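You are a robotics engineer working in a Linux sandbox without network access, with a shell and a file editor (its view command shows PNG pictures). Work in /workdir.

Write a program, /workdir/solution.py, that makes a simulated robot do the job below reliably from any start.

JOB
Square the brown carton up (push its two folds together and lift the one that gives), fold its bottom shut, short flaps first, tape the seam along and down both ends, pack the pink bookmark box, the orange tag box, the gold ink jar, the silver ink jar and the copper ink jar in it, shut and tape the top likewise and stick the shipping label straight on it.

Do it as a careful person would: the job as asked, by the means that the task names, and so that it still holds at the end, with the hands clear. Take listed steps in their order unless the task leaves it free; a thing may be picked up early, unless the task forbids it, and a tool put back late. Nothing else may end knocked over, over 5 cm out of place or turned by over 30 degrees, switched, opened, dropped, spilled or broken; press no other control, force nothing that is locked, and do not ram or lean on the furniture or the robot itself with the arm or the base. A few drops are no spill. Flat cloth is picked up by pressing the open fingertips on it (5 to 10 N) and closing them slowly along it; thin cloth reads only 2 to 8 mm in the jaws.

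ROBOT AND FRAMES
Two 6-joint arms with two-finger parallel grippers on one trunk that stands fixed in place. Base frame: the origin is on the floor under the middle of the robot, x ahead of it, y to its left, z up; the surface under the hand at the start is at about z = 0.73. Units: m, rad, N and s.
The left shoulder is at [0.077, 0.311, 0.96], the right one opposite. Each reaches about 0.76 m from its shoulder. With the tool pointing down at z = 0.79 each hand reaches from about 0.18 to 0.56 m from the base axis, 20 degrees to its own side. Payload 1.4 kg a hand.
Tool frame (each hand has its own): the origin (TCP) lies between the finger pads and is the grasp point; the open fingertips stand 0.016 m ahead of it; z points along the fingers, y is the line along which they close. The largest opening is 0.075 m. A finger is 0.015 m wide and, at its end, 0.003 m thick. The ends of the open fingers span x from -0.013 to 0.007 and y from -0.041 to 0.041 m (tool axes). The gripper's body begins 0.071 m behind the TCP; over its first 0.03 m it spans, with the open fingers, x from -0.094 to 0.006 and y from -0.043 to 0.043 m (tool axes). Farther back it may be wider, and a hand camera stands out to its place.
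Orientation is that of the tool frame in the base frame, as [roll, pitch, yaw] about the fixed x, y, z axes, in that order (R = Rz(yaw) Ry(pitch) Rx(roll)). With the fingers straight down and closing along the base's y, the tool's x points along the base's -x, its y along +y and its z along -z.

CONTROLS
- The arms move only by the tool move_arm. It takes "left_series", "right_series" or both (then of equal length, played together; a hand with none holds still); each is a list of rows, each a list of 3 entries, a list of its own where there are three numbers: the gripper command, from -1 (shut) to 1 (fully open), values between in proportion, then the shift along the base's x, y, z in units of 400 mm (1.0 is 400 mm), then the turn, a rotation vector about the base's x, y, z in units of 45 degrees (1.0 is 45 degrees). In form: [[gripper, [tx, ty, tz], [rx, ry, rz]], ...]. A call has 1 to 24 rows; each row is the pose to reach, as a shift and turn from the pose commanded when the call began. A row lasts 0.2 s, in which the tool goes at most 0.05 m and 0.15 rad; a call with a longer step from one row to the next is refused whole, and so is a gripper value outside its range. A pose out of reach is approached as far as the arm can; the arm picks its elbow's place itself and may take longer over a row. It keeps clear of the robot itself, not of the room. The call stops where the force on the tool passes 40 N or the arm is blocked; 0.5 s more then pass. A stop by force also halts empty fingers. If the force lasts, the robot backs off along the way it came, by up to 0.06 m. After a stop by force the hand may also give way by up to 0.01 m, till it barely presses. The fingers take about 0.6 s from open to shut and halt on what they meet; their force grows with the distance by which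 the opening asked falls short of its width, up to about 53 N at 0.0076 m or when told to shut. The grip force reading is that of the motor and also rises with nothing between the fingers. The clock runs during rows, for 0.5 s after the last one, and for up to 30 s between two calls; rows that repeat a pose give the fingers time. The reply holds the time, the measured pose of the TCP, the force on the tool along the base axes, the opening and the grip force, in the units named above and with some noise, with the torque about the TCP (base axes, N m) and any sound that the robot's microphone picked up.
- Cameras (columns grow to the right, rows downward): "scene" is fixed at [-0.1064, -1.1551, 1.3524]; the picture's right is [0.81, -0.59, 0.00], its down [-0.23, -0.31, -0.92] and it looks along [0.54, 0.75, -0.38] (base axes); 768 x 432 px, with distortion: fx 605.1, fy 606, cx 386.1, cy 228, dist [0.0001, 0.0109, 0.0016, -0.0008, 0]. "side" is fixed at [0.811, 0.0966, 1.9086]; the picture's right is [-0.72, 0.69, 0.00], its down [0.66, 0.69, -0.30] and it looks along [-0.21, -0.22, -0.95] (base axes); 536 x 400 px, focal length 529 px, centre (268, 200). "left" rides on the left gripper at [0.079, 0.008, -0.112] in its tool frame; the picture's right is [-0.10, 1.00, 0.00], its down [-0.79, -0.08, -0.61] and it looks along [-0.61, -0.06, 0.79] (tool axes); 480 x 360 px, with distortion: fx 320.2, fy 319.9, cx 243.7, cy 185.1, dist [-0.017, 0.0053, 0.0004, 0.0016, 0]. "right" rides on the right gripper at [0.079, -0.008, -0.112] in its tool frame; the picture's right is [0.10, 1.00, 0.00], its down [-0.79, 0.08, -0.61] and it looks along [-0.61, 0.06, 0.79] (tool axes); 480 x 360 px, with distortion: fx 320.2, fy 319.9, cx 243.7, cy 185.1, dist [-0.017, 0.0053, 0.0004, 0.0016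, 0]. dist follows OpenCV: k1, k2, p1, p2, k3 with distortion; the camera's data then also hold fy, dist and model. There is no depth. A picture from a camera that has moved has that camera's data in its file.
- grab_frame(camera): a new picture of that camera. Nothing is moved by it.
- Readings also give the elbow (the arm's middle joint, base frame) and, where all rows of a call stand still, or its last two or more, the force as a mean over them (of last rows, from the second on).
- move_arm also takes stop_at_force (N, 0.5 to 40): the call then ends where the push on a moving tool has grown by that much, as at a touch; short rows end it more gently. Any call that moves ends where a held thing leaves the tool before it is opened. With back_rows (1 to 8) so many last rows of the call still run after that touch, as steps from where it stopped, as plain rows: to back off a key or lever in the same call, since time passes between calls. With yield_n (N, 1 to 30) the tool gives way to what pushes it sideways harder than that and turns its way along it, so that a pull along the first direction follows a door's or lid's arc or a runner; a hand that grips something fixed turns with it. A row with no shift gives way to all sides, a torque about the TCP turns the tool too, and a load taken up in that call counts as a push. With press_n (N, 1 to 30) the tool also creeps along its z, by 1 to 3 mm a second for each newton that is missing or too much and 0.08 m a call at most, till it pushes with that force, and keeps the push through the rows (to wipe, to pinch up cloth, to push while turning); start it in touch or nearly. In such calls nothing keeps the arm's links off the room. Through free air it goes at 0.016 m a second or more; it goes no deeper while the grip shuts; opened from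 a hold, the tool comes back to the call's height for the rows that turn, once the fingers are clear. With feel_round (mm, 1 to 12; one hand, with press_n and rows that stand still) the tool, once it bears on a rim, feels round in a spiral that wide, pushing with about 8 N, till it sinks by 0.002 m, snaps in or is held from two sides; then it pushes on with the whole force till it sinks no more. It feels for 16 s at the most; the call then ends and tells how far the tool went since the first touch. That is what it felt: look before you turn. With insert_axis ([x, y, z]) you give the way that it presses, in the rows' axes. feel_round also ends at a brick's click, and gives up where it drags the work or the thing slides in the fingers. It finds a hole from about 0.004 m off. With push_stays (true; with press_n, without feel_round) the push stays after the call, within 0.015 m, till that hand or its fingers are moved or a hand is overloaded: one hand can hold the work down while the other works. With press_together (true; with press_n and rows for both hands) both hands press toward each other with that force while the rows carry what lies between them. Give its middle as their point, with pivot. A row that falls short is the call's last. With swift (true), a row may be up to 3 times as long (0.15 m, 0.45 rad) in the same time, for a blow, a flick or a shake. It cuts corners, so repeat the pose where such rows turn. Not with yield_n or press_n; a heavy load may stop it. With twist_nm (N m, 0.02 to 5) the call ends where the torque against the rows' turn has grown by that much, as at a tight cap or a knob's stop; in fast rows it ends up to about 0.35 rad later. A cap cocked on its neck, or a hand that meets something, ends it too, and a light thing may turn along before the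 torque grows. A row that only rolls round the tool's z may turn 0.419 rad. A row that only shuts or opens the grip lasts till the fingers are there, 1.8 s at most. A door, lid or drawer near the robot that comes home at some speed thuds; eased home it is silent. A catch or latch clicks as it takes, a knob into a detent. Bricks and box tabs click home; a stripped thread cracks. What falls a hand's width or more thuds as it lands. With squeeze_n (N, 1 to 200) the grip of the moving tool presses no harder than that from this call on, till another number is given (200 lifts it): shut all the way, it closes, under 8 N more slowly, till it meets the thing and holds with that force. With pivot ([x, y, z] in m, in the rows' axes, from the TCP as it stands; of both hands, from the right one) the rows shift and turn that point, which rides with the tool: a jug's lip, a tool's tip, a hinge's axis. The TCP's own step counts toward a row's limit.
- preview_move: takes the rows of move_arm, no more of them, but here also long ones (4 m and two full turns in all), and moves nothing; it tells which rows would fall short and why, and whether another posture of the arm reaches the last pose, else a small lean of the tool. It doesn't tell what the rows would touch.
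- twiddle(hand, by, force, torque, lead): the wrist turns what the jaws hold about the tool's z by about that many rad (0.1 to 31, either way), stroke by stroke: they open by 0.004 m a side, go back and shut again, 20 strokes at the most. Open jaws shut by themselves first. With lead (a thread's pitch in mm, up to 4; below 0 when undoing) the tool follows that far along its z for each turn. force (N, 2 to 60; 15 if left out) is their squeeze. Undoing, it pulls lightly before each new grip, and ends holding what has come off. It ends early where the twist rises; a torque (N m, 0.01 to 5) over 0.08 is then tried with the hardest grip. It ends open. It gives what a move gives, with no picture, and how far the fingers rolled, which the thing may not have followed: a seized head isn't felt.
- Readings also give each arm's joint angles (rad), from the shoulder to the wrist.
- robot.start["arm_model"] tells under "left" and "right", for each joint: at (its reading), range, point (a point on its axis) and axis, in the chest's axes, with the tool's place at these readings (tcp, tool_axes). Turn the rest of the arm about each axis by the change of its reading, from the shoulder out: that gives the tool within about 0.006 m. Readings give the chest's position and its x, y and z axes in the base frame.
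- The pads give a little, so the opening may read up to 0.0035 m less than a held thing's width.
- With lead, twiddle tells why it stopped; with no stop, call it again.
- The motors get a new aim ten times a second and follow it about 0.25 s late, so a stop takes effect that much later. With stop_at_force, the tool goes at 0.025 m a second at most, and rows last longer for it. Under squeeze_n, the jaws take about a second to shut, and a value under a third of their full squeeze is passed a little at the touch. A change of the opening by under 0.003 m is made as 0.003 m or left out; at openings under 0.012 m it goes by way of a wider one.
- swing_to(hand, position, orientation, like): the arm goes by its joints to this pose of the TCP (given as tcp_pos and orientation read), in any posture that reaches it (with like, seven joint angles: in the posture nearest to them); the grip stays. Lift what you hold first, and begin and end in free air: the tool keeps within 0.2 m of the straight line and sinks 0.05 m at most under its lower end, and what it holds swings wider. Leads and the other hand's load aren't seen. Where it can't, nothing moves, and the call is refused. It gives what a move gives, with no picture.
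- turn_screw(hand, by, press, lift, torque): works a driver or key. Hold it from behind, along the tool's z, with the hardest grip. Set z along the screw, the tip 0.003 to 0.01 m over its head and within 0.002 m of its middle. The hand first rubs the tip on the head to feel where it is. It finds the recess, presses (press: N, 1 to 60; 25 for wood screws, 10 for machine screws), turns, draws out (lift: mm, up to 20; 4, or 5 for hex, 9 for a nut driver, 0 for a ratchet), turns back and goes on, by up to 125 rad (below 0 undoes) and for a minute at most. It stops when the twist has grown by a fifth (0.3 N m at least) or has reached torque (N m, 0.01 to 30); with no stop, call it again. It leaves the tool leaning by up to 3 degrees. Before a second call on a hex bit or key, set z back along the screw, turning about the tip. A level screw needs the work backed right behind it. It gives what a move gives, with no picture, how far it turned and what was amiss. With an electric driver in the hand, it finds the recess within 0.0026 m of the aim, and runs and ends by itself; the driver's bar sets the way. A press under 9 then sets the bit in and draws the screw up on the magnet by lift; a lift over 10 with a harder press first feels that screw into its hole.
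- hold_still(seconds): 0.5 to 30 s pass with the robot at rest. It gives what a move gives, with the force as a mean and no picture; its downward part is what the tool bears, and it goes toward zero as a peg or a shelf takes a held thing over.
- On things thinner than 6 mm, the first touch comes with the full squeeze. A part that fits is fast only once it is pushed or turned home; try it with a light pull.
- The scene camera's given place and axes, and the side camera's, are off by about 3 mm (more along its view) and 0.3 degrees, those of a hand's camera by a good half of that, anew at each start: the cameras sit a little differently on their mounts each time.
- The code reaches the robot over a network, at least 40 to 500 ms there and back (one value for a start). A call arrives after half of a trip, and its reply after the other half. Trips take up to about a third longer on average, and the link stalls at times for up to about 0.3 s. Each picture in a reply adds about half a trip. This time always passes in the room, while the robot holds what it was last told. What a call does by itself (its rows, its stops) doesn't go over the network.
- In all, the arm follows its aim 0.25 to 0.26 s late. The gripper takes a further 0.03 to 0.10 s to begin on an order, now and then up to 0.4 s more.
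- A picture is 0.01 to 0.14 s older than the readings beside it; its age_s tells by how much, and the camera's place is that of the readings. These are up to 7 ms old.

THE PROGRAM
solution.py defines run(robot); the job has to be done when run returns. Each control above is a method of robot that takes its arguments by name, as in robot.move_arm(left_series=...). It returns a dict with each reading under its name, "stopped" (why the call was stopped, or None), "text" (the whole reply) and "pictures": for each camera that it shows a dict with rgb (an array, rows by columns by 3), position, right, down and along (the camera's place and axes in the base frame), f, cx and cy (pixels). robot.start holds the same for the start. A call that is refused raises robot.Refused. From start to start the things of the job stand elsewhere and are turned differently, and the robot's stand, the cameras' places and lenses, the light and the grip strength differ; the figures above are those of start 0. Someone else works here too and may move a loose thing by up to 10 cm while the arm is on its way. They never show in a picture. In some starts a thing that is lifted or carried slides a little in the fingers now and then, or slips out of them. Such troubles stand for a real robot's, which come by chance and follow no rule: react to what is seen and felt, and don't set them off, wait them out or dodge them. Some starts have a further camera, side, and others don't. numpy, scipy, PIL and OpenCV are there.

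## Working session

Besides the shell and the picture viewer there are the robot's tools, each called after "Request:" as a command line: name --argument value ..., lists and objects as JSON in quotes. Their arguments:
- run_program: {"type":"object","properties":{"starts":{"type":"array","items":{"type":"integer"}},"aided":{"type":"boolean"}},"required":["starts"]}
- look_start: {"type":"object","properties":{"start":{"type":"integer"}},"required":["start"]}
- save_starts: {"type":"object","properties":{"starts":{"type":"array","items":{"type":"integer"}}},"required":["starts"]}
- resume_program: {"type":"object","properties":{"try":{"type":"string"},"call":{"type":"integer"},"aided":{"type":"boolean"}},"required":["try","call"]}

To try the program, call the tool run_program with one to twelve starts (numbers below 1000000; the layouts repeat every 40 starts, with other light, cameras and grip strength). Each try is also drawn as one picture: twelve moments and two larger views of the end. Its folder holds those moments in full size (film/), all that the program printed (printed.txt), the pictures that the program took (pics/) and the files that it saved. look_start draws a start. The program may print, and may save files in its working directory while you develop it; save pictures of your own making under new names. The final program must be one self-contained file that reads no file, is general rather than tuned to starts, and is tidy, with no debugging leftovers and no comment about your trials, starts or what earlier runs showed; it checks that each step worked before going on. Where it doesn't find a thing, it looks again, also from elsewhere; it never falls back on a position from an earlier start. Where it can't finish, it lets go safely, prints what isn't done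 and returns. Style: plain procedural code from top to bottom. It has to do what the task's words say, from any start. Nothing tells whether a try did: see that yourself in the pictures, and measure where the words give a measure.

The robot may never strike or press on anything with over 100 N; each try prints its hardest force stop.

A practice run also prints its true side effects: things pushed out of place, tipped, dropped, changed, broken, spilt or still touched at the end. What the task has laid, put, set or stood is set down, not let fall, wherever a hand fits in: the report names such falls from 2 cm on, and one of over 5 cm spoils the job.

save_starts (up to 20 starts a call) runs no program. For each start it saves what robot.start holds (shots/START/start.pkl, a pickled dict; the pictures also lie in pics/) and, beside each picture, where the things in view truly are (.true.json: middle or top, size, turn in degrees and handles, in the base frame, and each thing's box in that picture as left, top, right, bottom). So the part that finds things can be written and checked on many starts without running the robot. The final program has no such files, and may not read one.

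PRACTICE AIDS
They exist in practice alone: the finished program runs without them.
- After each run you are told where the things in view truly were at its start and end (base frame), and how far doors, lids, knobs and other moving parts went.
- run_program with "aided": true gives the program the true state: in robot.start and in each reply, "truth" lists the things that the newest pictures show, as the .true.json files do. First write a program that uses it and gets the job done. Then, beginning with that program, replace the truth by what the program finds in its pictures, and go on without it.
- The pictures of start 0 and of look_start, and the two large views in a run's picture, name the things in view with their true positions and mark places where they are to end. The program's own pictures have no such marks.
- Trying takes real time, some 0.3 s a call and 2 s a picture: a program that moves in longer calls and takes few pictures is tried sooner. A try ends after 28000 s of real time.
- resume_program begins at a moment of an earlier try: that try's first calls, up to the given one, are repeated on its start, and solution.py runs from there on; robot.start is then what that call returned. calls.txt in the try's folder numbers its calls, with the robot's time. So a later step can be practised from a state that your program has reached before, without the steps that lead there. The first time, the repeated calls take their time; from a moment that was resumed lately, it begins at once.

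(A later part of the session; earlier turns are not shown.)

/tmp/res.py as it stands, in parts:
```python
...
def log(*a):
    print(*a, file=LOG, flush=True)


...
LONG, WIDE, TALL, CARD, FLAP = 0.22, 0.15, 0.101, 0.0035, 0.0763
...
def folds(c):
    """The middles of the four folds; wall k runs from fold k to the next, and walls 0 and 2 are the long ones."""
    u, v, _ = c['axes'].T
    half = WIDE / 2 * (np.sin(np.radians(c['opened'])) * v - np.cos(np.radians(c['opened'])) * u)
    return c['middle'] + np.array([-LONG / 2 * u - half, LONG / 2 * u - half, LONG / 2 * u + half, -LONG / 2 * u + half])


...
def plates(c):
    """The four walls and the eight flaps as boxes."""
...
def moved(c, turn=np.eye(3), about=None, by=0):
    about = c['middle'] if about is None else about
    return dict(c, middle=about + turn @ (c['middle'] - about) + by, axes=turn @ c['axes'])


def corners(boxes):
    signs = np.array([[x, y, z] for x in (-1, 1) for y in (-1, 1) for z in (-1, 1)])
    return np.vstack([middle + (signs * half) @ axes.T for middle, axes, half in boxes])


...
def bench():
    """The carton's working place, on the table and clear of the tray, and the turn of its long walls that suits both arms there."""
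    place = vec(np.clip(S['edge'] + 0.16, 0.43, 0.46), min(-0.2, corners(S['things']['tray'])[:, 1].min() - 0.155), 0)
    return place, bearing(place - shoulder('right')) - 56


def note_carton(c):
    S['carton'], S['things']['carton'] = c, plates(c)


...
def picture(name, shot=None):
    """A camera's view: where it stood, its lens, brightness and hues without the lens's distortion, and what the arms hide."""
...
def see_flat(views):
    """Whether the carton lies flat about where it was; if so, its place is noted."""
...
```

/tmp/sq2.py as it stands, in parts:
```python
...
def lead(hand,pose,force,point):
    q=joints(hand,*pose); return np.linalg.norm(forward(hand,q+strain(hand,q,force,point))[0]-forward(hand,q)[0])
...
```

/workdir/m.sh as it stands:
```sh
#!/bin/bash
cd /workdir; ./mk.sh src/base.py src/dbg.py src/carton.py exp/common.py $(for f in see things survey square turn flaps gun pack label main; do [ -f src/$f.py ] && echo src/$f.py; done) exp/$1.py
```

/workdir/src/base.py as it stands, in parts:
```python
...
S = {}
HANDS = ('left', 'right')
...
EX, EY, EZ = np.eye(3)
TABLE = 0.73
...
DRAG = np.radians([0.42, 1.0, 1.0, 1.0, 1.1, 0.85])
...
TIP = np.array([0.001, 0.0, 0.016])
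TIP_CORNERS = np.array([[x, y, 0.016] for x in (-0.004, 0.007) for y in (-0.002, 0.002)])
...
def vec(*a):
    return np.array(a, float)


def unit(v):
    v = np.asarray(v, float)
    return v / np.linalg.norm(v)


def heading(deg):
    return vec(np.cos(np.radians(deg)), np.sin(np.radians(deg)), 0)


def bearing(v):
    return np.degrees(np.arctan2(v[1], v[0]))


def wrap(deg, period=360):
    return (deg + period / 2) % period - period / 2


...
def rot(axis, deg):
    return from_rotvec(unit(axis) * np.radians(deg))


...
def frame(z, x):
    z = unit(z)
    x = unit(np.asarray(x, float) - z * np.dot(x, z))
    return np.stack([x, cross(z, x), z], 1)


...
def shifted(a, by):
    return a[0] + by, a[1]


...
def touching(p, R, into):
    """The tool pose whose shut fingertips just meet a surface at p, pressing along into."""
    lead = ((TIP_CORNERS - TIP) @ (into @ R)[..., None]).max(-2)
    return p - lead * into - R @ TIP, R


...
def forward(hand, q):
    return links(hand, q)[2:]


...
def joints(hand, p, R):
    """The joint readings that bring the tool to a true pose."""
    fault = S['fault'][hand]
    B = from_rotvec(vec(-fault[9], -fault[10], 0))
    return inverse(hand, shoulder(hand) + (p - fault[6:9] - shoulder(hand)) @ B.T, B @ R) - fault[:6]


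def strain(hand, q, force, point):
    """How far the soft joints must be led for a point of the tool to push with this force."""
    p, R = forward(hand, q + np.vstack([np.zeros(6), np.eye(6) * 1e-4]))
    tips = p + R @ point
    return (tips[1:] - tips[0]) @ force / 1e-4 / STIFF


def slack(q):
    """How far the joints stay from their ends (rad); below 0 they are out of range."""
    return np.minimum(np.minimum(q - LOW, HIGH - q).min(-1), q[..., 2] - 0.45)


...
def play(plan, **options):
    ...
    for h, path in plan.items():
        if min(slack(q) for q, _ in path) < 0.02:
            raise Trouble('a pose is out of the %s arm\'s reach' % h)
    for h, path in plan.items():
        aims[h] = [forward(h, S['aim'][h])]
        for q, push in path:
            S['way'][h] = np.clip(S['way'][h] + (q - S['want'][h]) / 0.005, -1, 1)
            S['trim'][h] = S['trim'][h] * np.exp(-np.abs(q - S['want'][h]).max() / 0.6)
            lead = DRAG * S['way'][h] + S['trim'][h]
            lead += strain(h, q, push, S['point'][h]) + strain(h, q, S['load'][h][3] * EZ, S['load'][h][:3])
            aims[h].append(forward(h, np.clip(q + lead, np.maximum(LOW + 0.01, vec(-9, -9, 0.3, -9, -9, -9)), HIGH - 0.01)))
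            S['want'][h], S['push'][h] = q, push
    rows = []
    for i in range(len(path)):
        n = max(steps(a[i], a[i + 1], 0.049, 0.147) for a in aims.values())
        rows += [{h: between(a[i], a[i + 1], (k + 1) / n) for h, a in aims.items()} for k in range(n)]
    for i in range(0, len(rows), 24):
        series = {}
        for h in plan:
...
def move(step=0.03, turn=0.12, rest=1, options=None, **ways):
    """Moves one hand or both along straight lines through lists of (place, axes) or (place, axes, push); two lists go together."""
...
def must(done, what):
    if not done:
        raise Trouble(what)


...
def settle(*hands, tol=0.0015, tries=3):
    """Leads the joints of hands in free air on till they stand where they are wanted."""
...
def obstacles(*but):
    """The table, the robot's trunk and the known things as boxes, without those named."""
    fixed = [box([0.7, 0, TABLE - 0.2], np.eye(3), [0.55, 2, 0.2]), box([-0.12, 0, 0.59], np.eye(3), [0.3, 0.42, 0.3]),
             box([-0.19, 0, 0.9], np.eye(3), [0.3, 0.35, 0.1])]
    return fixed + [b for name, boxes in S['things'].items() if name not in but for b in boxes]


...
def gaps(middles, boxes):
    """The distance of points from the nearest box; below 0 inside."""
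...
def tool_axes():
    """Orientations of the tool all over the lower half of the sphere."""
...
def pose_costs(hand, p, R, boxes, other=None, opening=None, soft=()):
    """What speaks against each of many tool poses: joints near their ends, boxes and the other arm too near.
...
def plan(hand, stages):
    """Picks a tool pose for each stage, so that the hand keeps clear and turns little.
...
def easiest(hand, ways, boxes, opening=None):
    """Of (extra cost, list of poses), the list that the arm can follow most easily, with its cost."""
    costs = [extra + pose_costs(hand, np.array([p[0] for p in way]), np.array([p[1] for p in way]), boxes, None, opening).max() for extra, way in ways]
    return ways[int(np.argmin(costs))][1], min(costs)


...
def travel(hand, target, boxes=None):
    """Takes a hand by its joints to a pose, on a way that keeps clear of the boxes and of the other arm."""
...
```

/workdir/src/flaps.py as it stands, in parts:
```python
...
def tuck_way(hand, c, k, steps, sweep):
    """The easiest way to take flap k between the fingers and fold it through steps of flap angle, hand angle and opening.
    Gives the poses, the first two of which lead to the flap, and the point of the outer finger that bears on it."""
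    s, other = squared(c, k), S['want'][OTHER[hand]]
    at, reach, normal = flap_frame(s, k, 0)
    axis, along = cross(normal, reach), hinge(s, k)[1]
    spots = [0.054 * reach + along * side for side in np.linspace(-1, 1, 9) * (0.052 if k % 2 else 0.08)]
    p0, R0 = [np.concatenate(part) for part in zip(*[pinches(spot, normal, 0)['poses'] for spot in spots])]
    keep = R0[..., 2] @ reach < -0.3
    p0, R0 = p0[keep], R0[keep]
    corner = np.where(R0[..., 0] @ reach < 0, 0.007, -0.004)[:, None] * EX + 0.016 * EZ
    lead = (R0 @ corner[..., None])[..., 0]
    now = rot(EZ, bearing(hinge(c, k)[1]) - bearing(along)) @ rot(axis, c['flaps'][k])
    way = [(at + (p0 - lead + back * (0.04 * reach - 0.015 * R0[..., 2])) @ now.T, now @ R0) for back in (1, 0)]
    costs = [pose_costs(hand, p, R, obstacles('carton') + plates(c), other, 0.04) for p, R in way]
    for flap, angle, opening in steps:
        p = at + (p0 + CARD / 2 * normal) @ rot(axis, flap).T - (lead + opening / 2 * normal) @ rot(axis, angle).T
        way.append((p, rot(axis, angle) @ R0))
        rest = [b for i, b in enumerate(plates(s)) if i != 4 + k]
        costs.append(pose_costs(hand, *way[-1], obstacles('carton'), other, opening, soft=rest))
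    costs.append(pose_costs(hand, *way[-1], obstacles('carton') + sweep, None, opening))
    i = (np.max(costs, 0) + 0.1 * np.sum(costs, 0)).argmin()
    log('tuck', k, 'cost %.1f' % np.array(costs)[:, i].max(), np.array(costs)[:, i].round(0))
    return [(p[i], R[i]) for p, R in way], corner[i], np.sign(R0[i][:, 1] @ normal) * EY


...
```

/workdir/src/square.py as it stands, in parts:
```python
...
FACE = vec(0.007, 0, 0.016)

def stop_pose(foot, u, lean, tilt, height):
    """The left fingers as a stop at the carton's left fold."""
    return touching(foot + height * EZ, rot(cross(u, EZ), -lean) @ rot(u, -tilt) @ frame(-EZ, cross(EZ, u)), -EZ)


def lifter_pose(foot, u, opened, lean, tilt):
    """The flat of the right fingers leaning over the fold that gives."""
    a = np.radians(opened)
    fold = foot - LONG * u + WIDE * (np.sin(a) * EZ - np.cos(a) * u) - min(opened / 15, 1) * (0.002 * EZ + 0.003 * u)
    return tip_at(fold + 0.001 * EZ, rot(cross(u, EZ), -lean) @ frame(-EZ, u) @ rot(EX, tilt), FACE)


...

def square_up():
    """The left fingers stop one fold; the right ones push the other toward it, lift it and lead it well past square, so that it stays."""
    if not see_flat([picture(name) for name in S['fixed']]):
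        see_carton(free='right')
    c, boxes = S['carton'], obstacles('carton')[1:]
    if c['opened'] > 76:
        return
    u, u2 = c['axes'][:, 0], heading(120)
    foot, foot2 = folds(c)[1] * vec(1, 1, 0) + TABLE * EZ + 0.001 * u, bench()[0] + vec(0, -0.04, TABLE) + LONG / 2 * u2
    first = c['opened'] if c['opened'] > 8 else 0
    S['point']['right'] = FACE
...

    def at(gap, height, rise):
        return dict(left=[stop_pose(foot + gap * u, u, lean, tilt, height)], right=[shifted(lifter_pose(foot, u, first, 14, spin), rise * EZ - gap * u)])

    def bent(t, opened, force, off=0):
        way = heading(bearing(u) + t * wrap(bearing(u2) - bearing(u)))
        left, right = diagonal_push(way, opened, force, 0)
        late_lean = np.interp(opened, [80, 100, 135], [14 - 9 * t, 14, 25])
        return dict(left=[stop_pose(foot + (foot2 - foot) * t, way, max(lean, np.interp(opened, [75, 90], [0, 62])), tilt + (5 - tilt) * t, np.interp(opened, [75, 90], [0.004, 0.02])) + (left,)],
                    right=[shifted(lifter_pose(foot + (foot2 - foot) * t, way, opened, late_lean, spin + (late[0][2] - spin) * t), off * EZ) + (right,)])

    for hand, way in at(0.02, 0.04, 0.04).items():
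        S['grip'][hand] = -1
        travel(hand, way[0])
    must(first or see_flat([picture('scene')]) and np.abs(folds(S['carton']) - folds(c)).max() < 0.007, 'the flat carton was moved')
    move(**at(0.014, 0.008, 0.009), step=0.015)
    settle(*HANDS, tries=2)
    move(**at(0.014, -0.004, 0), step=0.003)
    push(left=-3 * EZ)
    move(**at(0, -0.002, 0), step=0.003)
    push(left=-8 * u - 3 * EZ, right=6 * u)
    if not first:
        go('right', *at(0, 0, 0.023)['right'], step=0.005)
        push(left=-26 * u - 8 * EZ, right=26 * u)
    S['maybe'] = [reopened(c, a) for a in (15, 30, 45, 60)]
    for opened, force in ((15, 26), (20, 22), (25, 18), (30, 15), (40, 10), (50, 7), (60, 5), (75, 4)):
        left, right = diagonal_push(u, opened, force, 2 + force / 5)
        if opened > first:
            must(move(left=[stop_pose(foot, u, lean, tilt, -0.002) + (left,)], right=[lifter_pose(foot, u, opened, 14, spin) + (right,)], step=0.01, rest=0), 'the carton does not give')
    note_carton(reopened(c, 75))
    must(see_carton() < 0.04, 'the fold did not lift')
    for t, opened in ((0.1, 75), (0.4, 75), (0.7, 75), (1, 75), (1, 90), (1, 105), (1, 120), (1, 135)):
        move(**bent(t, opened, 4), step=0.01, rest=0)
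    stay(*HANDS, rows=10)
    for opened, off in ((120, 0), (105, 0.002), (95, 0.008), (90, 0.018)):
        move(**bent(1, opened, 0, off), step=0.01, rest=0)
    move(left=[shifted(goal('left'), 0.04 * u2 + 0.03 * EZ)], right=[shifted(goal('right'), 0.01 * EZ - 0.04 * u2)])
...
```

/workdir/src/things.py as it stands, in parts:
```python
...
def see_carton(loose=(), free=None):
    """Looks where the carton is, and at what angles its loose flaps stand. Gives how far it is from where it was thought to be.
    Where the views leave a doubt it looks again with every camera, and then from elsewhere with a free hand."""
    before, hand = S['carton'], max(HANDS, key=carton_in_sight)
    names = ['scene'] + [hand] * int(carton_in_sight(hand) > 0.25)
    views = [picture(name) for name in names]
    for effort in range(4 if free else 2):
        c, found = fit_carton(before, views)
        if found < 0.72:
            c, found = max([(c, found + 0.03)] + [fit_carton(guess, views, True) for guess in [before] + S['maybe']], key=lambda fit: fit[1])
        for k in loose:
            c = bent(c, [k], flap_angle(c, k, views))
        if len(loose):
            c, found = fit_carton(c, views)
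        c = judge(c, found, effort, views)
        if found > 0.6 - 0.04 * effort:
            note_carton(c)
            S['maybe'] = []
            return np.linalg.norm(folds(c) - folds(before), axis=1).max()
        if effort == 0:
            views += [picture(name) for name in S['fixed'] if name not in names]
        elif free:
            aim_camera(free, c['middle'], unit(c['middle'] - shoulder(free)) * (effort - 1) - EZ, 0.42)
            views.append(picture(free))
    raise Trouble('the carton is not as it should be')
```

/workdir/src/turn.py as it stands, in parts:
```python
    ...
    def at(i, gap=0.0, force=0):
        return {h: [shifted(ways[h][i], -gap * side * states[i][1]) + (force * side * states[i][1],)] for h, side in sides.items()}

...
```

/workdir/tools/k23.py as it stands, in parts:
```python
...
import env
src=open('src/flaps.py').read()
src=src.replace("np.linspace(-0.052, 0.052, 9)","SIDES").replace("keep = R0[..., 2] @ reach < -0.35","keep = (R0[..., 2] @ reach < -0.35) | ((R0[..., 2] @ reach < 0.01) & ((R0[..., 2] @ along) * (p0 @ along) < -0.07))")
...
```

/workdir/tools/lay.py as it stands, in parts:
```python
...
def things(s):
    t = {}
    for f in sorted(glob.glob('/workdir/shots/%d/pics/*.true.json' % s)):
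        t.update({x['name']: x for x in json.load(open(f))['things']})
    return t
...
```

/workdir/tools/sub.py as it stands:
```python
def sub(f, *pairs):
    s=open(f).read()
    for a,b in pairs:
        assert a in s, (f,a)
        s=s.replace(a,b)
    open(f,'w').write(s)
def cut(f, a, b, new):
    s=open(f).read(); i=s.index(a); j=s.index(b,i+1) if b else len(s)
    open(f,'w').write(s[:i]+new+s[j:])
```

```bash
cd /workdir && cat > /tmp/e1.py <<'E'
exec(open('tools/sub.py').read())
sub('src/base.py',
('''def slack(q):''', '''def lead(hand, at, force, point=TIP):
    """How far the tool's aim must lie beyond a pose for a point of it to push with this force."""
    q = joints(hand, *at)
    return np.linalg.norm(forward(hand, q + strain(hand, q, force, point))[0] - forward(hand, q)[0])


def slack(q):'''),
('''    lead = ((TIP_CORNERS - TIP) @ (into @ R)[..., None]).max(-2)
    return p - lead * into - R @ TIP, R''','''    ahead = ((TIP_CORNERS - TIP) @ (into @ R)[..., None]).max(-2)
    return p - ahead * into - R @ TIP, R'''),
('''            lead = DRAG * S['way'][h] + S['trim'][h]
            lead += strain''','''            more = DRAG * S['way'][h] + S['trim'][h]
            more += strain'''),
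('np.clip(q + lead, np','np.clip(q + more, np'),
('''    costs = [extra + pose_costs(hand, np.array([p[0] for p in way]), np.array([p[1] for p in way]), boxes, None, opening).max() for extra, way in ways]
    return ways[int(np.argmin(costs))][1], min(costs)''',
'''    p, R = [np.array([at[i] for _, way in ways for at in way]) for i in (0, 1)]
    costs = pose_costs(hand, p, R, boxes, None, opening).reshape(len(ways), -1).max(1) + [extra for extra, _ in ways]
    return ways[costs.argmin()][1], costs.min()'''))
sub('src/flaps.py',
('''    lead = (R0 @ corner[..., None])[..., 0]''','''    ahead = (R0 @ corner[..., None])[..., 0]'''),
('(p0 - lead + back','(p0 - ahead + back'),('(lead + opening / 2','(ahead + opening / 2'))
E
python3 /tmp/e1.py; grep -n "lead\b" src/*.py | grep -v '"""'; cat src/pack.py src/label.py
```

```text
src/base.py:165:def lead(hand, at, force, point=TIP):


# ---------------------------------------------------------------- packing

SIZES = {'pink': vec(0.16, 0.056, 0.024), 'orange': vec(0.11, 0.055, 0.032),
         'gold': vec(0.039, 0.039, 0.04), 'silver': vec(0.039, 0.039, 0.04), 'copper': vec(0.039, 0.039, 0.04)}
JARS = ('gold', 'silver', 'copper')
# Where each thing goes: along the seam, across it and above the floor. The near end stays free for its flap to be creased.
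BERTHS = {'pink': vec(0.02, 0.039, 0), 'orange': vec(0.05, -0.026, 0),
          'gold': vec(0.078, 0.033, 0.024), 'silver': vec(0.034, 0.033, 0.024), 'copper': vec(0.066, -0.026, 0.032)}
FLOOR = TABLE + 2 * CARD


def item_holds(name, leans, rolls=(0,), offsets=(0,)):
    """Tool poses on a thing, in its own frame; the hand leans toward its camera, which is on the thing's -x side."""
    depth = SIZES[name][2] / 2 - (0.016 if name == 'pink' else 0.019)
    holds = [tip_at(vec(offset, 0, depth + 0.02 * abs(np.sin(np.radians(roll)))), rot(EX, roll) @ rot(EY, -lean) @ frame(-EZ, -EX))
             for lean in leans for roll in rolls for offset in offsets]
    return np.array([h[0] for h in holds]), np.array([h[1] for h in holds])


def spins(name):
    """The turns about the upright that leave a thing as it is."""
    return np.array([rot(EZ, a) for a in range(0, 360, 15 if name in JARS else 180)])


def lift_costs(hand, name, place, axes, holds):
    """For each hold and each spin, the tool's pose on a thing that stands at a place, and what speaks against it."""
    A = axes @ spins(name)
    p, R = place + np.einsum('sij,hj->hsi', A, holds[0]), A[None] @ holds[1][:, None]
    flat, opening = (p.reshape(-1, 3), R.reshape(-1, 3, 3)), min(SIZES[name][1] + 0.022, 0.075)
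    cost = sum(pose_costs(hand, flat[0] + rise * EZ, flat[1], obstacles(name)[1:], None, opening) for rise in (0.003, 0.06))
    cost = cost + 300 * np.maximum(TABLE + 0.035 - (flat[0] + flat[1] @ vec(0.079, 0, -0.115))[:, 2], 0)
    return p, R, cost.reshape(p.shape[:2])


def shaft(c):
    """The open carton's walls and flaps as thick blocks, with the axes along and across its seam."""
    along = seam(c, 1)[1]
    A, high = np.stack([along, cross(EZ, along), EZ], 1), (TALL + FLAP) / 2
    middle = c['middle'] * vec(1, 1, 0) + (TABLE + high) * EZ
    return A, [box(middle + side * (half + 0.1) * A[:, i], A, np.r_[np.roll([0.1, 0.3], i), high]) for i, half in enumerate((LONG / 2, WIDE / 2)) for side in (-1, 1)]


def berth_ways(name, holds):
    """For each hold, the easiest way out of the carton from the thing's berth: its cost and the tool's poses."""
    c = S['carton']
    A, walls = shaft(c)
    size, best = SIZES[name], [(np.inf, None)] * len(holds[0])
    foot = c['middle'] * vec(1, 1, 0) + FLOOR * EZ + A @ BERTHS[name]
    shape, packed = hand_shape('right', size[1] + 0.004)[16:], [S['things'][n][0] for n in SIZES if n != name and n in S['things']]
    rises = np.linspace(0, FLOOR + TALL + FLAP + 0.008 - foot[2], 12)
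    for roll, yaw in [(roll * np.sign(BERTHS[name][1]), yaw) for roll in (5, 10, 15, 20, 25) for yaw in ((-8, 0, 8) if name in JARS else (0,))]:
        B = A @ rot(EX, roll) @ rot(EZ, yaw)
        middle = foot + (np.abs(B[2]) @ size / 2) * EZ - np.sin(np.radians(roll)) * size[2] / 2 * A[:, 1]
        for slant, lean in ((0, 0), (0.3, 0), (0, 12)):
            turn = np.array([rot(cross(foot - shoulder('right'), EZ), np.interp(rise, [0.075, 0.18], [0, lean])) @ B for rise in rises])
            R = turn[:, None] @ holds[1]
            p = middle + holds[0] @ turn.swapaxes(1, 2) + rises[:, None, None] * (EZ * (1 - slant) + slant * R[0, :, :, 2] / R[0, :, 2:, 2])
            q = joints('right', p, R)
            middles, radii, _ = arm_balls('right', q, shape)
            clear = (np.minimum(gaps(middles, walls + obstacles('carton', *SIZES)), gaps(middles, packed + walls[:1]) + 0.012) - radii).min((0, 2))
            cost = (np.maximum(0.016 - clear, 0) / 0.004) ** 2 + (np.maximum(0.2 - slack(q).min(0), 0) / 0.1) ** 2 + (roll / 25) ** 2 + lean / 50
            cost[slack(q).min(0) < 0.04] = np.inf
            best = [min(old, (cost[i], list(zip(p[:, i], R[:, i]))), key=lambda b: b[0]) for i, old in enumerate(best)]
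    return best


def packing_holds(name):
    return item_holds(name, range(-6, 49, 3)) if name in JARS else item_holds(name, range(0, 41, 4), offsets=(-0.015, 0, 0.015))


def surface(place, axes, size):
    """The height of what a thing would stand on there, or None if it is not all on the table or all in the tray."""
    feet = place + np.array([[x, y, 0] for x in (-0.5, 0, 0.5) for y in (-0.5, 0.5)]) * size @ axes.T
    middle, tray, half = S['things']['tray'][0]
    inside = (half[:2] - np.abs((feet - middle) @ tray)[:, :2]).min(1)
    if inside.min() > 0.016:
        return TABLE + 0.004
    if inside.max() < -0.01 and feet[:, 0].min() > S['edge'] + 0.008:
        return TABLE


def relay_plan(name, goodness):
    """Where the left hand had best put a thing for the right one: cost, and the left tool's poses at both places."""
    place, axes, half = S['things'][name][0]
    holds = item_holds(name, range(0, 46, 9)) if name in JARS else item_holds(name, range(-30, 31, 10), (-14, -7, 0, 7, 14) if name == 'orange' else (-6, 0, 6))
    p, R, take = lift_costs('left', name, place, axes, holds)
    take += (4 * (holds[1][:, 2, 1] / 0.24) ** 2)[:, None]
    others, spots = [b for n, boxes in S['things'].items() if n not in (name, 'tray') for b in boxes], []
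    for x in np.arange(0.27, 0.56, 0.02):
        for y in np.arange(-0.12, 0.16, 0.02):
            for yaw in (0,) if name in JARS else range(-30, 91, 15):
                A = rot(EZ, yaw)
                z = surface(vec(x, y, 0), A, 2 * half)
                if z and gaps(vec(x, y, z + half[2]) + np.linspace(-1, 1, 5)[:, None] * (half[0] - half[1]) * A[:, 0], others).min() > half[1] + 0.018:
                    reach = [np.linalg.norm((vec(x, y, 0) - shoulder(h))[:2]) for h in HANDS]
                    spots.append((max(reach[0] - 0.03, reach[1], 0.4) + 0.0003 * abs(yaw - 20), vec(x, y, z + half[2]), A))
    best, spots = (np.inf, None, None, None), sorted(spots, key=lambda s: s[0])
    for _, spot, A in spots[:60:5 if name in JARS else 2]:
        p2, R2, put = lift_costs('left', name, spot, A, holds)
        i = (take.min(1) + put.min(1)).argmin()
        cost = take[i].min() + put[i].min() + (lift_costs('right', name, spot, A, packing_holds(name))[2].min(1) + goodness).min()
        if cost < best[0]:
            best = cost, (p[i, take[i].argmin()], R[i, take[i].argmin()]), (p2[i, put[i].argmin()], R2[i, put[i].argmin()]), vec(*spot[:2], bearing(A[:, 0]))
    return best


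def pick(hand, name, at):
    """Takes a thing up with the tool at this pose."""
    open_to(hand, min(SIZES[name][1] + 0.022, 0.075))
    travel(hand, shifted(at, 0.05 * EZ))
    settle(hand, tries=2)
    off = recheck(name, hand)
    must(off, 'the %s was moved' % TITLES[name])
    at, (place, axes, half) = within(off, at), S['things'][name][0]
    go(hand, shifted(at, 0.022 * EZ), step=0.015, rest=0)
    go(hand, at, step=0.006)
    settle(hand, tries=1)
    must(abs(grip(hand, 0, rows=5, squeeze_n=25) - SIZES[name][1] + 0.001) < 0.005, 'the fingers missed the %s' % TITLES[name])
    del S['things'][name]
    line = place + np.linspace(-1, 1, 5)[:, None] * (half[0] - half[1]) * axes[:, 0]
    S['held'][hand] = np.c_[(line - at[0]) @ at[1], np.full(5, half[2])]
    S['load'][hand], S['taken'][hand] = vec(0, 0, 0.016, 0.8), (name, at)
    must(go(hand, shifted(at, 0.06 * EZ), step=0.015), 'the %s slipped from the fingers' % TITLES[name])


def release(hand, name, at, opening):
    S['load'][hand] = np.zeros(4)
    go(hand, shifted(at, -0.002 * EZ), step=0.004)
    must(width(hand) > SIZES[name][1] - 0.01, 'the %s slipped from the fingers' % TITLES[name])
    grip(hand, SIZES[name][1] + opening)
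    let_off(hand)


def pack(name):
    """Puts a thing into the carton with the right hand; where that cannot take it well, the left one brings it nearer first."""
    if name not in S['things']:
        seek(name, [picture(camera) for camera in S['fixed']])
    see_carton(free='right')
    holds = packing_holds(name)
    ways = berth_ways(name, holds)
    goodness = np.array([w[0] for w in ways])
    p, R, cost = lift_costs('right', name, *S['things'][name][0][:2], holds)
    if (cost.min(1) + goodness).min() > goodness.min() + 1.5:
        total, take, put, spot = relay_plan(name, goodness)
        log('relay', name, 'cost %.1f' % (total - goodness.min()), spot)
        if total < (cost.min(1) + goodness).min() + 2:
            park('right')
            pick('left', name, take)
            travel('left', shifted(put, 0.05 * EZ))
            go('left', shifted(put, 0.012 * EZ), step=0.015)
            settle('left', tries=1)
            release('left', name, put, 0.02)
            go('left', shifted(put, 0.05 * EZ), step=0.02)
            note(name, spot)
            park('left')
            p, R, cost = lift_costs('right', name, *S['things'][name][0][:2], holds)
    i, j = np.unravel_index((cost + goodness[:, None]).argmin(), cost.shape)
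    way = ways[i][1]
    log('pack', name, 'cost %.1f %.1f' % (cost[i, j], goodness[i]))
    must(cost[i, j] + goodness[i] < 60, 'the %s is out of reach' % TITLES[name])
    pick('right', name, (p[i, j], R[i, j]))
    travel('right', way[-1])
    settle('right', tries=2)
    go('right', *way[-2:5:-1], step=0.015)
    settle('right', tries=1)
    go('right', *way[5:0:-1], step=0.012)
    release('right', name, way[0], 0.009)
    go('right', *way[1:], step=0.012)
    A = shaft(S['carton'])[0]
    note(name, vec(*(S['carton']['middle'] + A @ BERTHS[name])[:2], bearing(A[:, 0])), FLOOR - TABLE + BERTHS[name][2])
    t = truth().get(NAMES[name])
    log('packed', name, t and ((1000 * (t['centre'] - S['carton']['middle']) @ A).round(0), t['centre'][2], t['tilt'], wrap(t['yaw'] - bearing(A[:, 0]), 180)))


# ---------------------------------------------------------------- the label

LABEL, BITE = vec(0.1, 0.076, 0), 0.015


def label_hold(place, axes, hold, tilt, by=(0, 0, 0)):
    """The tool's pose on the near end of a label that lies at a place."""
    return tip_at(place + axes @ (vec(BITE - LABEL[0] / 2, 0, 0) + by), axes @ rot(EY, tilt) @ hold)


def label_berth():
    middle, along = seam(S['carton'], 1)
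    across = cross(EZ, along)
    return middle + 0.028 * across, np.stack([along, across, EZ], 1)


def take_label():
    """The left hand draws the label off its feeder, with a hold in which it can also lay it on the carton."""
    see_carton(free='right')
    park('right')
    seek('label', [look_down(S['at']['label'], hand='left')])
    fed, berth = placed(S['at']['label'], TABLE + 0.075), label_berth()
    holds = [rot(EZ, yaw) @ frame(EX, side * EY) for yaw in range(-40, 41, 10) for side in (-1, 1)]
    ways = [(abs(hold[1, 2]), [label_hold(*fed, hold, 12, (back, 0, 0)) + (hold,) for back in (-0.05, -0.004)]
             + [label_hold(*berth, hold, tilt, (0, 0, up)) + (hold,) for tilt, up in ((12, 0.06), (25, 0.008))]) for hold in holds]
    way, cost = easiest('left', ways, obstacles(), 0.01)
    hold = S['bite'] = way[0][2]
    log('label', 'cost %.1f' % cost, hold[:, 2], hold[:, 0])
    open_to('left', 0.03)
    travel('left', way[0][:2])
    settle('left')
    go('left', label_hold(*fed, hold, 12), step=0.01)
    settle('left', tries=2)
    grip('left', 0, rows=4, squeeze_n=200)
    go('left', *[label_hold(*fed, hold, 12, by) for by in ((-0.02, 0, 0.004), (-0.06, 0, 0.015))], step=0.006)
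    go('left', label_hold(*fed, hold, 12, (-0.11, 0, 0.05)), step=0.012)
    must(width('left') > 0.00005, 'the fingers missed the label')


def lay_label():
    """The left hand lays the label on the carton, and lets go of it once the right one holds it down."""
    berth, hold = label_berth(), S['bite']
    must(width('left') > 0.00005, 'the label is not in the fingers')
    S['held']['left'] = np.array([[x, 0, z, 0.02] for x in (-0.02, 0.02) for z in (0.04, 0.085)])
    travel('left', label_hold(*berth, hold, 12, (0, 0, 0.08)))
    settle('left')
    mark('over')
    for tilt, by in ((12, (0.004, 0, 0.045)), (12, (0.003, 0, 0.025)), (18, (0.001, 0, 0.012)), (25, (0, 0, 0.004))):
        go('left', label_hold(*berth, hold, tilt, by), step=0.006)
    let_off('left')
    settle('left', tries=1)
    bear('right', [berth[0] + 0.02 * berth[1][:, 0]], 6, [S['want']['left']])
    open_to('left', 0.012)
    go('left', label_hold(*berth, hold, 25, (0, 0, 0.009)), rest=3)
    go('left', label_hold(*berth, hold, 25, (-0.05, 0, 0.01)), step=0.005)
    go('left', label_hold(*berth, hold, 25, (-0.07, 0, 0.04)))
    park('left')
    lift_off('right')


def find_label():
    """The place and axes of the label on the carton."""
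    place, axes = label_berth()
    aim_camera('right', place - 0.02 * axes[:, 1], -EZ, 0.3)
    views = [picture('right')]

    def make(x):
        return [part(placed(x, place[2]), np.zeros(3), LABEL / 2 + 0.0002, 'white')]

    guesses = search(make, views, [], place, (0.06, 0.06), 0.008, bearing(axes[:, 0]) + np.arange(-40, 41, 8), 2) + [vec(*place[:2], bearing(axes[:, 0]))]
    x, found = max([refine(make, x, vec(0.02, 0.02, 10), views, [], slops(views), (0.01, 0.006, 0.004, 0.003))[:2] for x in guesses], key=lambda fit: fit[1])
    log('  label', x, place, bearing(axes[:, 0]), 'found %.2f' % found, error('label', x))
    must(found > 0.35, 'the label is not on the carton')
    return placed(x, place[2])


def rub_label():
    """Strokes the label from its middle outward with the right fingertips."""
    place, axes = find_label()
    ends = [place + axes @ (LABEL * vec(a, b, 0) / 2 * 0.8) for a, b in ((-1, 0), (-1, 1), (1, 1), (1, 0), (1, -1), (-1, -1))]
    cost = np.max([pose_costs('right', *touching(at + rise * EZ, tool_axes(), -EZ), obstacles('carton'), None, 0, plates(S['carton']))
                   for at in ends for rise in (0, 0.02)], 0) + 3 * (1 + tool_axes()[:, 2, 2]) ** 2
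    R = tool_axes()[cost.argmin()]
    log('rub', 'cost %.1f' % cost.min())
    travel('right', touching(place + 0.03 * EZ, R, -EZ))
    for at in ends:
        start = (2 * place + at) / 3 - 0.3 * (at - place) @ axes[:, 0] * axes[:, 0]
        go('right', touching(start + 0.015 * EZ, R, -EZ), touching(start + 0.003 * EZ, R, -EZ), touching(start, R, -EZ) + (-5 * EZ,),
           touching(at, R, -EZ), touching(at + 0.015 * EZ, R, -EZ) + (0 * EZ,), step=0.01, rest=0)
    lift_off('right')
    see_carton(free='right')
    askew = wrap(bearing(find_label()[1][:, 0]) - bearing(S['carton']['axes'][:, 0]), 180)
    if abs(askew) > 10:
        print('Not done: the label is stuck on %.0f degrees askew.' % abs(askew))
```

```bash
cd /workdir && cat > /tmp/e2.py <<'E'
exec(open('tools/sub.py').read())
sub('src/square.py',
('''def stop_pose(''','''def slid(c, x, share=1.0):
    """The carton a share of the way to a place and turn."""
    return moved(c, rot(EZ, share * wrap(x[2] - bearing(c['axes'][:, 0]))), by=share * vec(*(x[:2] - c['middle'][:2]), 0))


def clasp_way(hand, states, side, height, force):
    """The poses in which a hand's fingertips press on one side of the carton through its states, and their cost.
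    The side is given by its place in the carton's own axes."""
    stages, boxes = [], obstacles('carton')
    for s in states:
        at, into, R = (s['middle'] + s['axes'] @ side) * vec(1, 1, 0) + height * EZ, -unit(s['axes'] @ side), tool_axes()
        R = R[(R[..., 2] @ into > 0.12) & (R[:, 2, 2] < -0.72) & (R[..., 0] @ into > -0.35)]
        p = np.c_[touching(at, R, into)[0][:, :2], touching(at, R, -EZ)[0][:, 2]]
        stages.append(dict(poses=(p, R), opening=0, boxes=boxes[1:], soft=plates(s), force=force * into / 2, off=0.02 * (EZ - into)))
    return plan(hand, stages)


def slide(x, sides, height, force, down):
    """Clasps the carton between the two hands' fingertips, at one of these sides and the opposite one,
    and slides it toward a place and turn as far as the arms allow."""
    c, best = S['carton'], (60, None)
    for share, extra in ((1, 0), (0.65, 6), (0.35, 14)):
        states = [slid(c, x, t) for t in np.linspace(0, share, 4)]
        for i, side in enumerate(sides):
            side = side * np.sign((c['axes'] @ side)[1])
            (left, cost), (right, cost2) = clasp_way('left', states, side, height, force), clasp_way('right', states, -side, height, force)
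            best = min(best, (cost + cost2 + extra + 3 * i, dict(left=left, right=right), states, unit(side)), key=lambda b: b[0])
        if best[0] < extra + 7:
            break
    must(best[1], 'the hands cannot clasp the carton')
    _, ways, states, side = best
    log('slide', 'cost %.1f' % best[0], c['middle'], round(bearing(c['axes'][:, 0])), '->', states[-1]['middle'], round(bearing(states[-1]['axes'][:, 0])), x, side)

    def at(i, gap, rise, inward=0, downward=0):
        out = states[i]['axes'] @ side
        return {h: [shifted(ways[h][i], sign * gap * out + rise * EZ) + (-sign * inward * out - downward * EZ,)] for h, sign in (('left', 1), ('right', -1))}

    for hand, way in at(0, 0.02, 0.03).items():
        S['grip'][hand] = -1
        travel(hand, way[0][:2])
    must(see_carton() < 0.01, 'the carton was moved')
    S['maybe'] = states[1:]
    move(**at(0, 0.014, 0.008), step=0.015)
    settle(*HANDS, tries=1)
    move(**at(0, 0.012, -0.002, 0, down), step=0.004, rest=0)
    move(**at(0, 0, -0.002, 0, down), step=0.004, rest=0)
    for i in range(len(states)):
        move(**at(i, 0, -0.002, force, down), step=0.012, turn=0.08, rest=3 if i == 3 else 0)
    move(**at(-1, 0.006, 0.001), rest=0)
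    move(**at(-1, 0.02, 0.03), step=0.012)
    note_carton(states[-1])
    see_carton(free='right')


def stop_pose('''),
('''def lifter_pose(foot, u, opened, lean, tilt):''','''def lifter_pose(foot, u, opened, lean, tilt, twist=0):'''),
('''frame(-EZ, u) @ rot(EX, tilt), FACE)''','''frame(-EZ, rot(EZ, twist) @ u) @ rot(EX, tilt), FACE)'''),
('''def square_up():''','''def fold_foot(c):
    return folds(c)[1] * vec(1, 1, 0) + TABLE * EZ + 0.001 * c['axes'][:, 0]


def squaring_ways(c):
    """How hard it is for the soft arms to push the carton's folds together where it lies, and the best leans of the two hands for it."""
    foot, u, boxes = fold_foot(c), c['axes'][:, 0], obstacles('carton')[1:]

    def strained(hand, at, force):
        return (max(lead(hand, at, force * (c['opened'] < 30)) - 0.11, 0) / 0.01) ** 2

    stop, cost = easiest('left', [((lean - 20) / 40 + abs(tilt - 5) / 40 + strained('left', stop_pose(foot, u, lean, tilt, 0), -26 * u - 8 * EZ),
                                   [(*stop_pose(foot, u, lean, tilt, h), lean, tilt) for h in (0, 0.04)]) for lean in (20, 30, 40, 50) for tilt in (5, 15, 25, 35)], boxes, 0)
    lifter, cost2 = easiest('right', [(abs(tilt) / 40 + twist / 20 + strained('right', lifter_pose(foot, u, 10, 14, tilt, twist), 26 * u),
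                                       [(*lifter_pose(foot, u, a, 14, tilt, twist), tilt, twist) for a in (0, 75)]) for tilt in range(-30, 31, 10) for twist in (0, 15, 30)], boxes, 0)
    return cost + cost2, stop[0][2:], lifter[0][2:]


def squaring_place():
    """The place and turn at which the flat carton is squared most easily, with its cost."""
    c, side = S['carton'], corners(S['things']['tray'])[:, 1].min()
    outline = np.array([[a, 0, b] for a in np.linspace(-1, 1, 9) for b in np.linspace(-1, 1, 5)]) * vec((LONG + WIDE) / 2, 0, TALL / 2 + FLAP)
    places = []
    for x in [vec(ahead, side - aside, yaw) for ahead in max(S['edge'] + 0.065, 0.36) + np.arange(0, 0.05, 0.02) for aside in (0.21, 0.24, 0.27) for yaw in range(60, 86, 5)]:
        s = slid(c, x)
        clear = gaps(s['middle'] + outline @ s['axes'].T, obstacles('carton')[1:]).min()
        if clear > 0.008:
            places.append((squaring_ways(s)[0] + (max(0.025 - clear, 0) / 0.01) ** 2, x))
    return min(places, key=lambda place: place[0]) if places else (np.inf, None)


def square_up():'''))
cut('src/square.py','''    if not see_flat([picture(name)''','''    def at(gap, height, rise):''','''    see_carton(free='right')
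    if S['carton']['opened'] > 76:
        return
    if S['carton']['opened'] < 8:
        least, x = squaring_place()
        for _ in range(4):
            log('squaring here %.1f there %.1f' % (squaring_ways(S['carton'])[0], least), x)
            if squaring_ways(S['carton'])[0] < max(least + 1.5, 4):
                break
            slide(x, [(LONG + WIDE) / 2 * EX, (TALL / 2 + FLAP) * EZ], TABLE, 5.5, 2)
    c = S['carton']
    u, u2 = c['axes'][:, 0], heading(120)
    foot, foot2 = fold_foot(c), bench()[0] + vec(0, -0.04, TABLE) + LONG / 2 * u2
    first = c['opened'] if c['opened'] > 8 else 0
    S['point']['right'] = FACE
    cost, (lean, tilt), (spin, twist) = squaring_ways(c)
    late, cost3 = easiest('right', [(abs(t) / 80, [(*lifter_pose(foot2, u2, a, l, t), t) for a, l in ((75, 5), (100, 14), (135, 25))]) for t in range(-50, 51, 10)], obstacles('carton')[1:], 0)
    log('square', lean, tilt, spin, twist, late[0][2], 'cost %.1f %.1f' % (cost, cost3))

''')
sub('src/square.py',
('lifter_pose(foot, u, first, 14, spin)','lifter_pose(foot, u, first, 14, spin, twist)'),
('spin + (late[0][2] - spin) * t), off','spin + (late[0][2] - spin) * t, twist * (1 - t)), off'),
('lifter_pose(foot, u, opened, 14, spin) +','lifter_pose(foot, u, opened, 14, spin, twist) +'),
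('''must(first or see_flat([picture('scene')]) and np.abs(folds(S['carton']) - folds(c)).max() < 0.007, 'the flat carton was moved')''','''must(see_carton() < 0.008, 'the carton was moved')'''))
sub('src/things.py',
('''    views = [picture(name) for name in names]
    for effort''','''    views = [picture(name) for name in names]
    if before['opened'] < 5 and see_flat(views):
        return np.linalg.norm(folds(S['carton']) - folds(before), axis=1).max()
    for effort'''))
E
python3 /tmp/e2.py; cat tools/sub.py; sed -n 95,175p src/square.py
```

```text
def sub(f, *pairs):
    s=open(f).read()
    for a,b in pairs:
        assert a in s, (f,a)
        s=s.replace(a,b)
    open(f,'w').write(s)
def cut(f, a, b, new):
    s=open(f).read(); i=s.index(a); j=s.index(b,i+1) if b else len(s)
    open(f,'w').write(s[:i]+new+s[j:])
        return (max(lead(hand, at, force * (c['opened'] < 30)) - 0.11, 0) / 0.01) ** 2

    stop, cost = easiest('left', [((lean - 20) / 40 + abs(tilt - 5) / 40 + strained('left', stop_pose(foot, u, lean, tilt, 0), -26 * u - 8 * EZ),
                                   [(*stop_pose(foot, u, lean, tilt, h), lean, tilt) for h in (0, 0.04)]) for lean in (20, 30, 40, 50) for tilt in (5, 15, 25, 35)], boxes, 0)
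    lifter, cost2 = easiest('right', [(abs(tilt) / 40 + twist / 20 + strained('right', lifter_pose(foot, u, 10, 14, tilt, twist), 26 * u),
                                       [(*lifter_pose(foot, u, a, 14, tilt, twist), tilt, twist) for a in (0, 75)]) for tilt in range(-30, 31, 10) for twist in (0, 15, 30)], boxes, 0)
    return cost + cost2, stop[0][2:], lifter[0][2:]


def squaring_place():
    """The place and turn at which the flat carton is squared most easily, with its cost."""
    c, side = S['carton'], corners(S['things']['tray'])[:, 1].min()
    outline = np.array([[a, 0, b] for a in np.linspace(-1, 1, 9) for b in np.linspace(-1, 1, 5)]) * vec((LONG + WIDE) / 2, 0, TALL / 2 + FLAP)
    places = []
    for x in [vec(ahead, side - aside, yaw) for ahead in max(S['edge'] + 0.065, 0.36) + np.arange(0, 0.05, 0.02) for aside in (0.21, 0.24, 0.27) for yaw in range(60, 86, 5)]:
        s = slid(c, x)
        clear = gaps(s['middle'] + outline @ s['axes'].T, obstacles('carton')[1:]).min()
        if clear > 0.008:
            places.append((squaring_ways(s)[0] + (max(0.025 - clear, 0) / 0.01) ** 2, x))
    return min(places, key=lambda place: place[0]) if places else (np.inf, None)


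def square_up():
    """The left fingers stop one fold; the right ones push the other toward it, lift it and lead it well past square, so that it stays."""
    see_carton(free='right')
    if S['carton']['opened'] > 76:
        return
    if S['carton']['opened'] < 8:
        least, x = squaring_place()
        for _ in range(4):
            log('squaring here %.1f there %.1f' % (squaring_ways(S['carton'])[0], least), x)
            if squaring_ways(S['carton'])[0] < max(least + 1.5, 4):
                break
            slide(x, [(LONG + WIDE) / 2 * EX, (TALL / 2 + FLAP) * EZ], TABLE, 5.5, 2)
    c = S['carton']
    u, u2 = c['axes'][:, 0], heading(120)
    foot, foot2 = fold_foot(c), bench()[0] + vec(0, -0.04, TABLE) + LONG / 2 * u2
    first = c['opened'] if c['opened'] > 8 else 0
    S['point']['right'] = FACE
    cost, (lean, tilt), (spin, twist) = squaring_ways(c)
    late, cost3 = easiest('right', [(abs(t) / 80, [(*lifter_pose(foot2, u2, a, l, t), t) for a, l in ((75, 5), (100, 14), (135, 25))]) for t in range(-50, 51, 10)], obstacles('carton')[1:], 0)
    log('square', lean, tilt, spin, twist, late[0][2], 'cost %.1f %.1f' % (cost, cost3))

    def at(gap, height, rise):
        return dict(left=[stop_pose(foot + gap * u, u, lean, tilt, height)], right=[shifted(lifter_pose(foot, u, first, 14, spin, twist), rise * EZ - gap * u)])

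    def bent(t, opened, force, off=0):
        way = heading(bearing(u) + t * wrap(bearing(u2) - bearing(u)))
        left, right = diagonal_push(way, opened, force, 0)
        late_lean = np.interp(opened, [80, 100, 135], [14 - 9 * t, 14, 25])
        return dict(left=[stop_pose(foot + (foot2 - foot) * t, way, max(lean, np.interp(opened, [75, 90], [0, 62])), tilt + (5 - tilt) * t, np.interp(opened, [75, 90], [0.004, 0.02])) + (left,)],
                    right=[shifted(lifter_pose(foot + (foot2 - foot) * t, way, opened, late_lean, spin + (late[0][2] - spin) * t, twist * (1 - t)), off * EZ) + (right,)])

    for hand, way in at(0.02, 0.04, 0.04).items():
        S['grip'][hand] = -1
        travel(hand, way[0])
    must(see_carton() < 0.008, 'the carton was moved')
    move(**at(0.014, 0.008, 0.009), step=0.015)
    settle(*HANDS, tries=2)
    move(**at(0.014, -0.004, 0), step=0.003)
    push(left=-3 * EZ)
    move(**at(0, -0.002, 0), step=0.003)
    push(left=-8 * u - 3 * EZ, right=6 * u)
    if not first:
        go('right', *at(0, 0, 0.023)['right'], step=0.005)
        push(left=-26 * u - 8 * EZ, right=26 * u)
    S['maybe'] = [reopened(c, a) for a in (15, 30, 45, 60)]
    for opened, force in ((15, 26), (20, 22), (25, 18), (30, 15), (40, 10), (50, 7), (60, 5), (75, 4)):
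        left, right = diagonal_push(u, opened, force, 2 + force / 5)
        if opened > first:
            must(move(left=[stop_pose(foot, u, lean, tilt, -0.002) + (left,)], right=[lifter_pose(foot, u, opened, 14, spin, twist) + (right,)], step=0.01, rest=0), 'the carton does not give')
    note_carton(reopened(c, 75))
    must(see_carton() < 0.04, 'the fold did not lift')
    for t, opened in ((0.1, 75), (0.4, 75), (0.7, 75), (1, 75), (1, 90), (1, 105), (1, 120), (1, 135)):
        move(**bent(t, opened, 4), step=0.01, rest=0)
    stay(*HANDS, rows=10)
    for opened, off in ((120, 0), (105, 0.002), (95, 0.008), (90, 0.018)):
        move(**bent(1, opened, 0, off), step=0.01, rest=0)
    move(left=[shifted(goal('left'), 0.04 * u2 + 0.03 * EZ)], right=[shifted(goal('right'), 0.01 * EZ - 0.04 * u2)])
    S['point']['right'] = TIP
    note_carton(moved(reopened(c, 86), rot(EZ, bearing(u2) - bearing(u)), foot, foot2 - foot))
```

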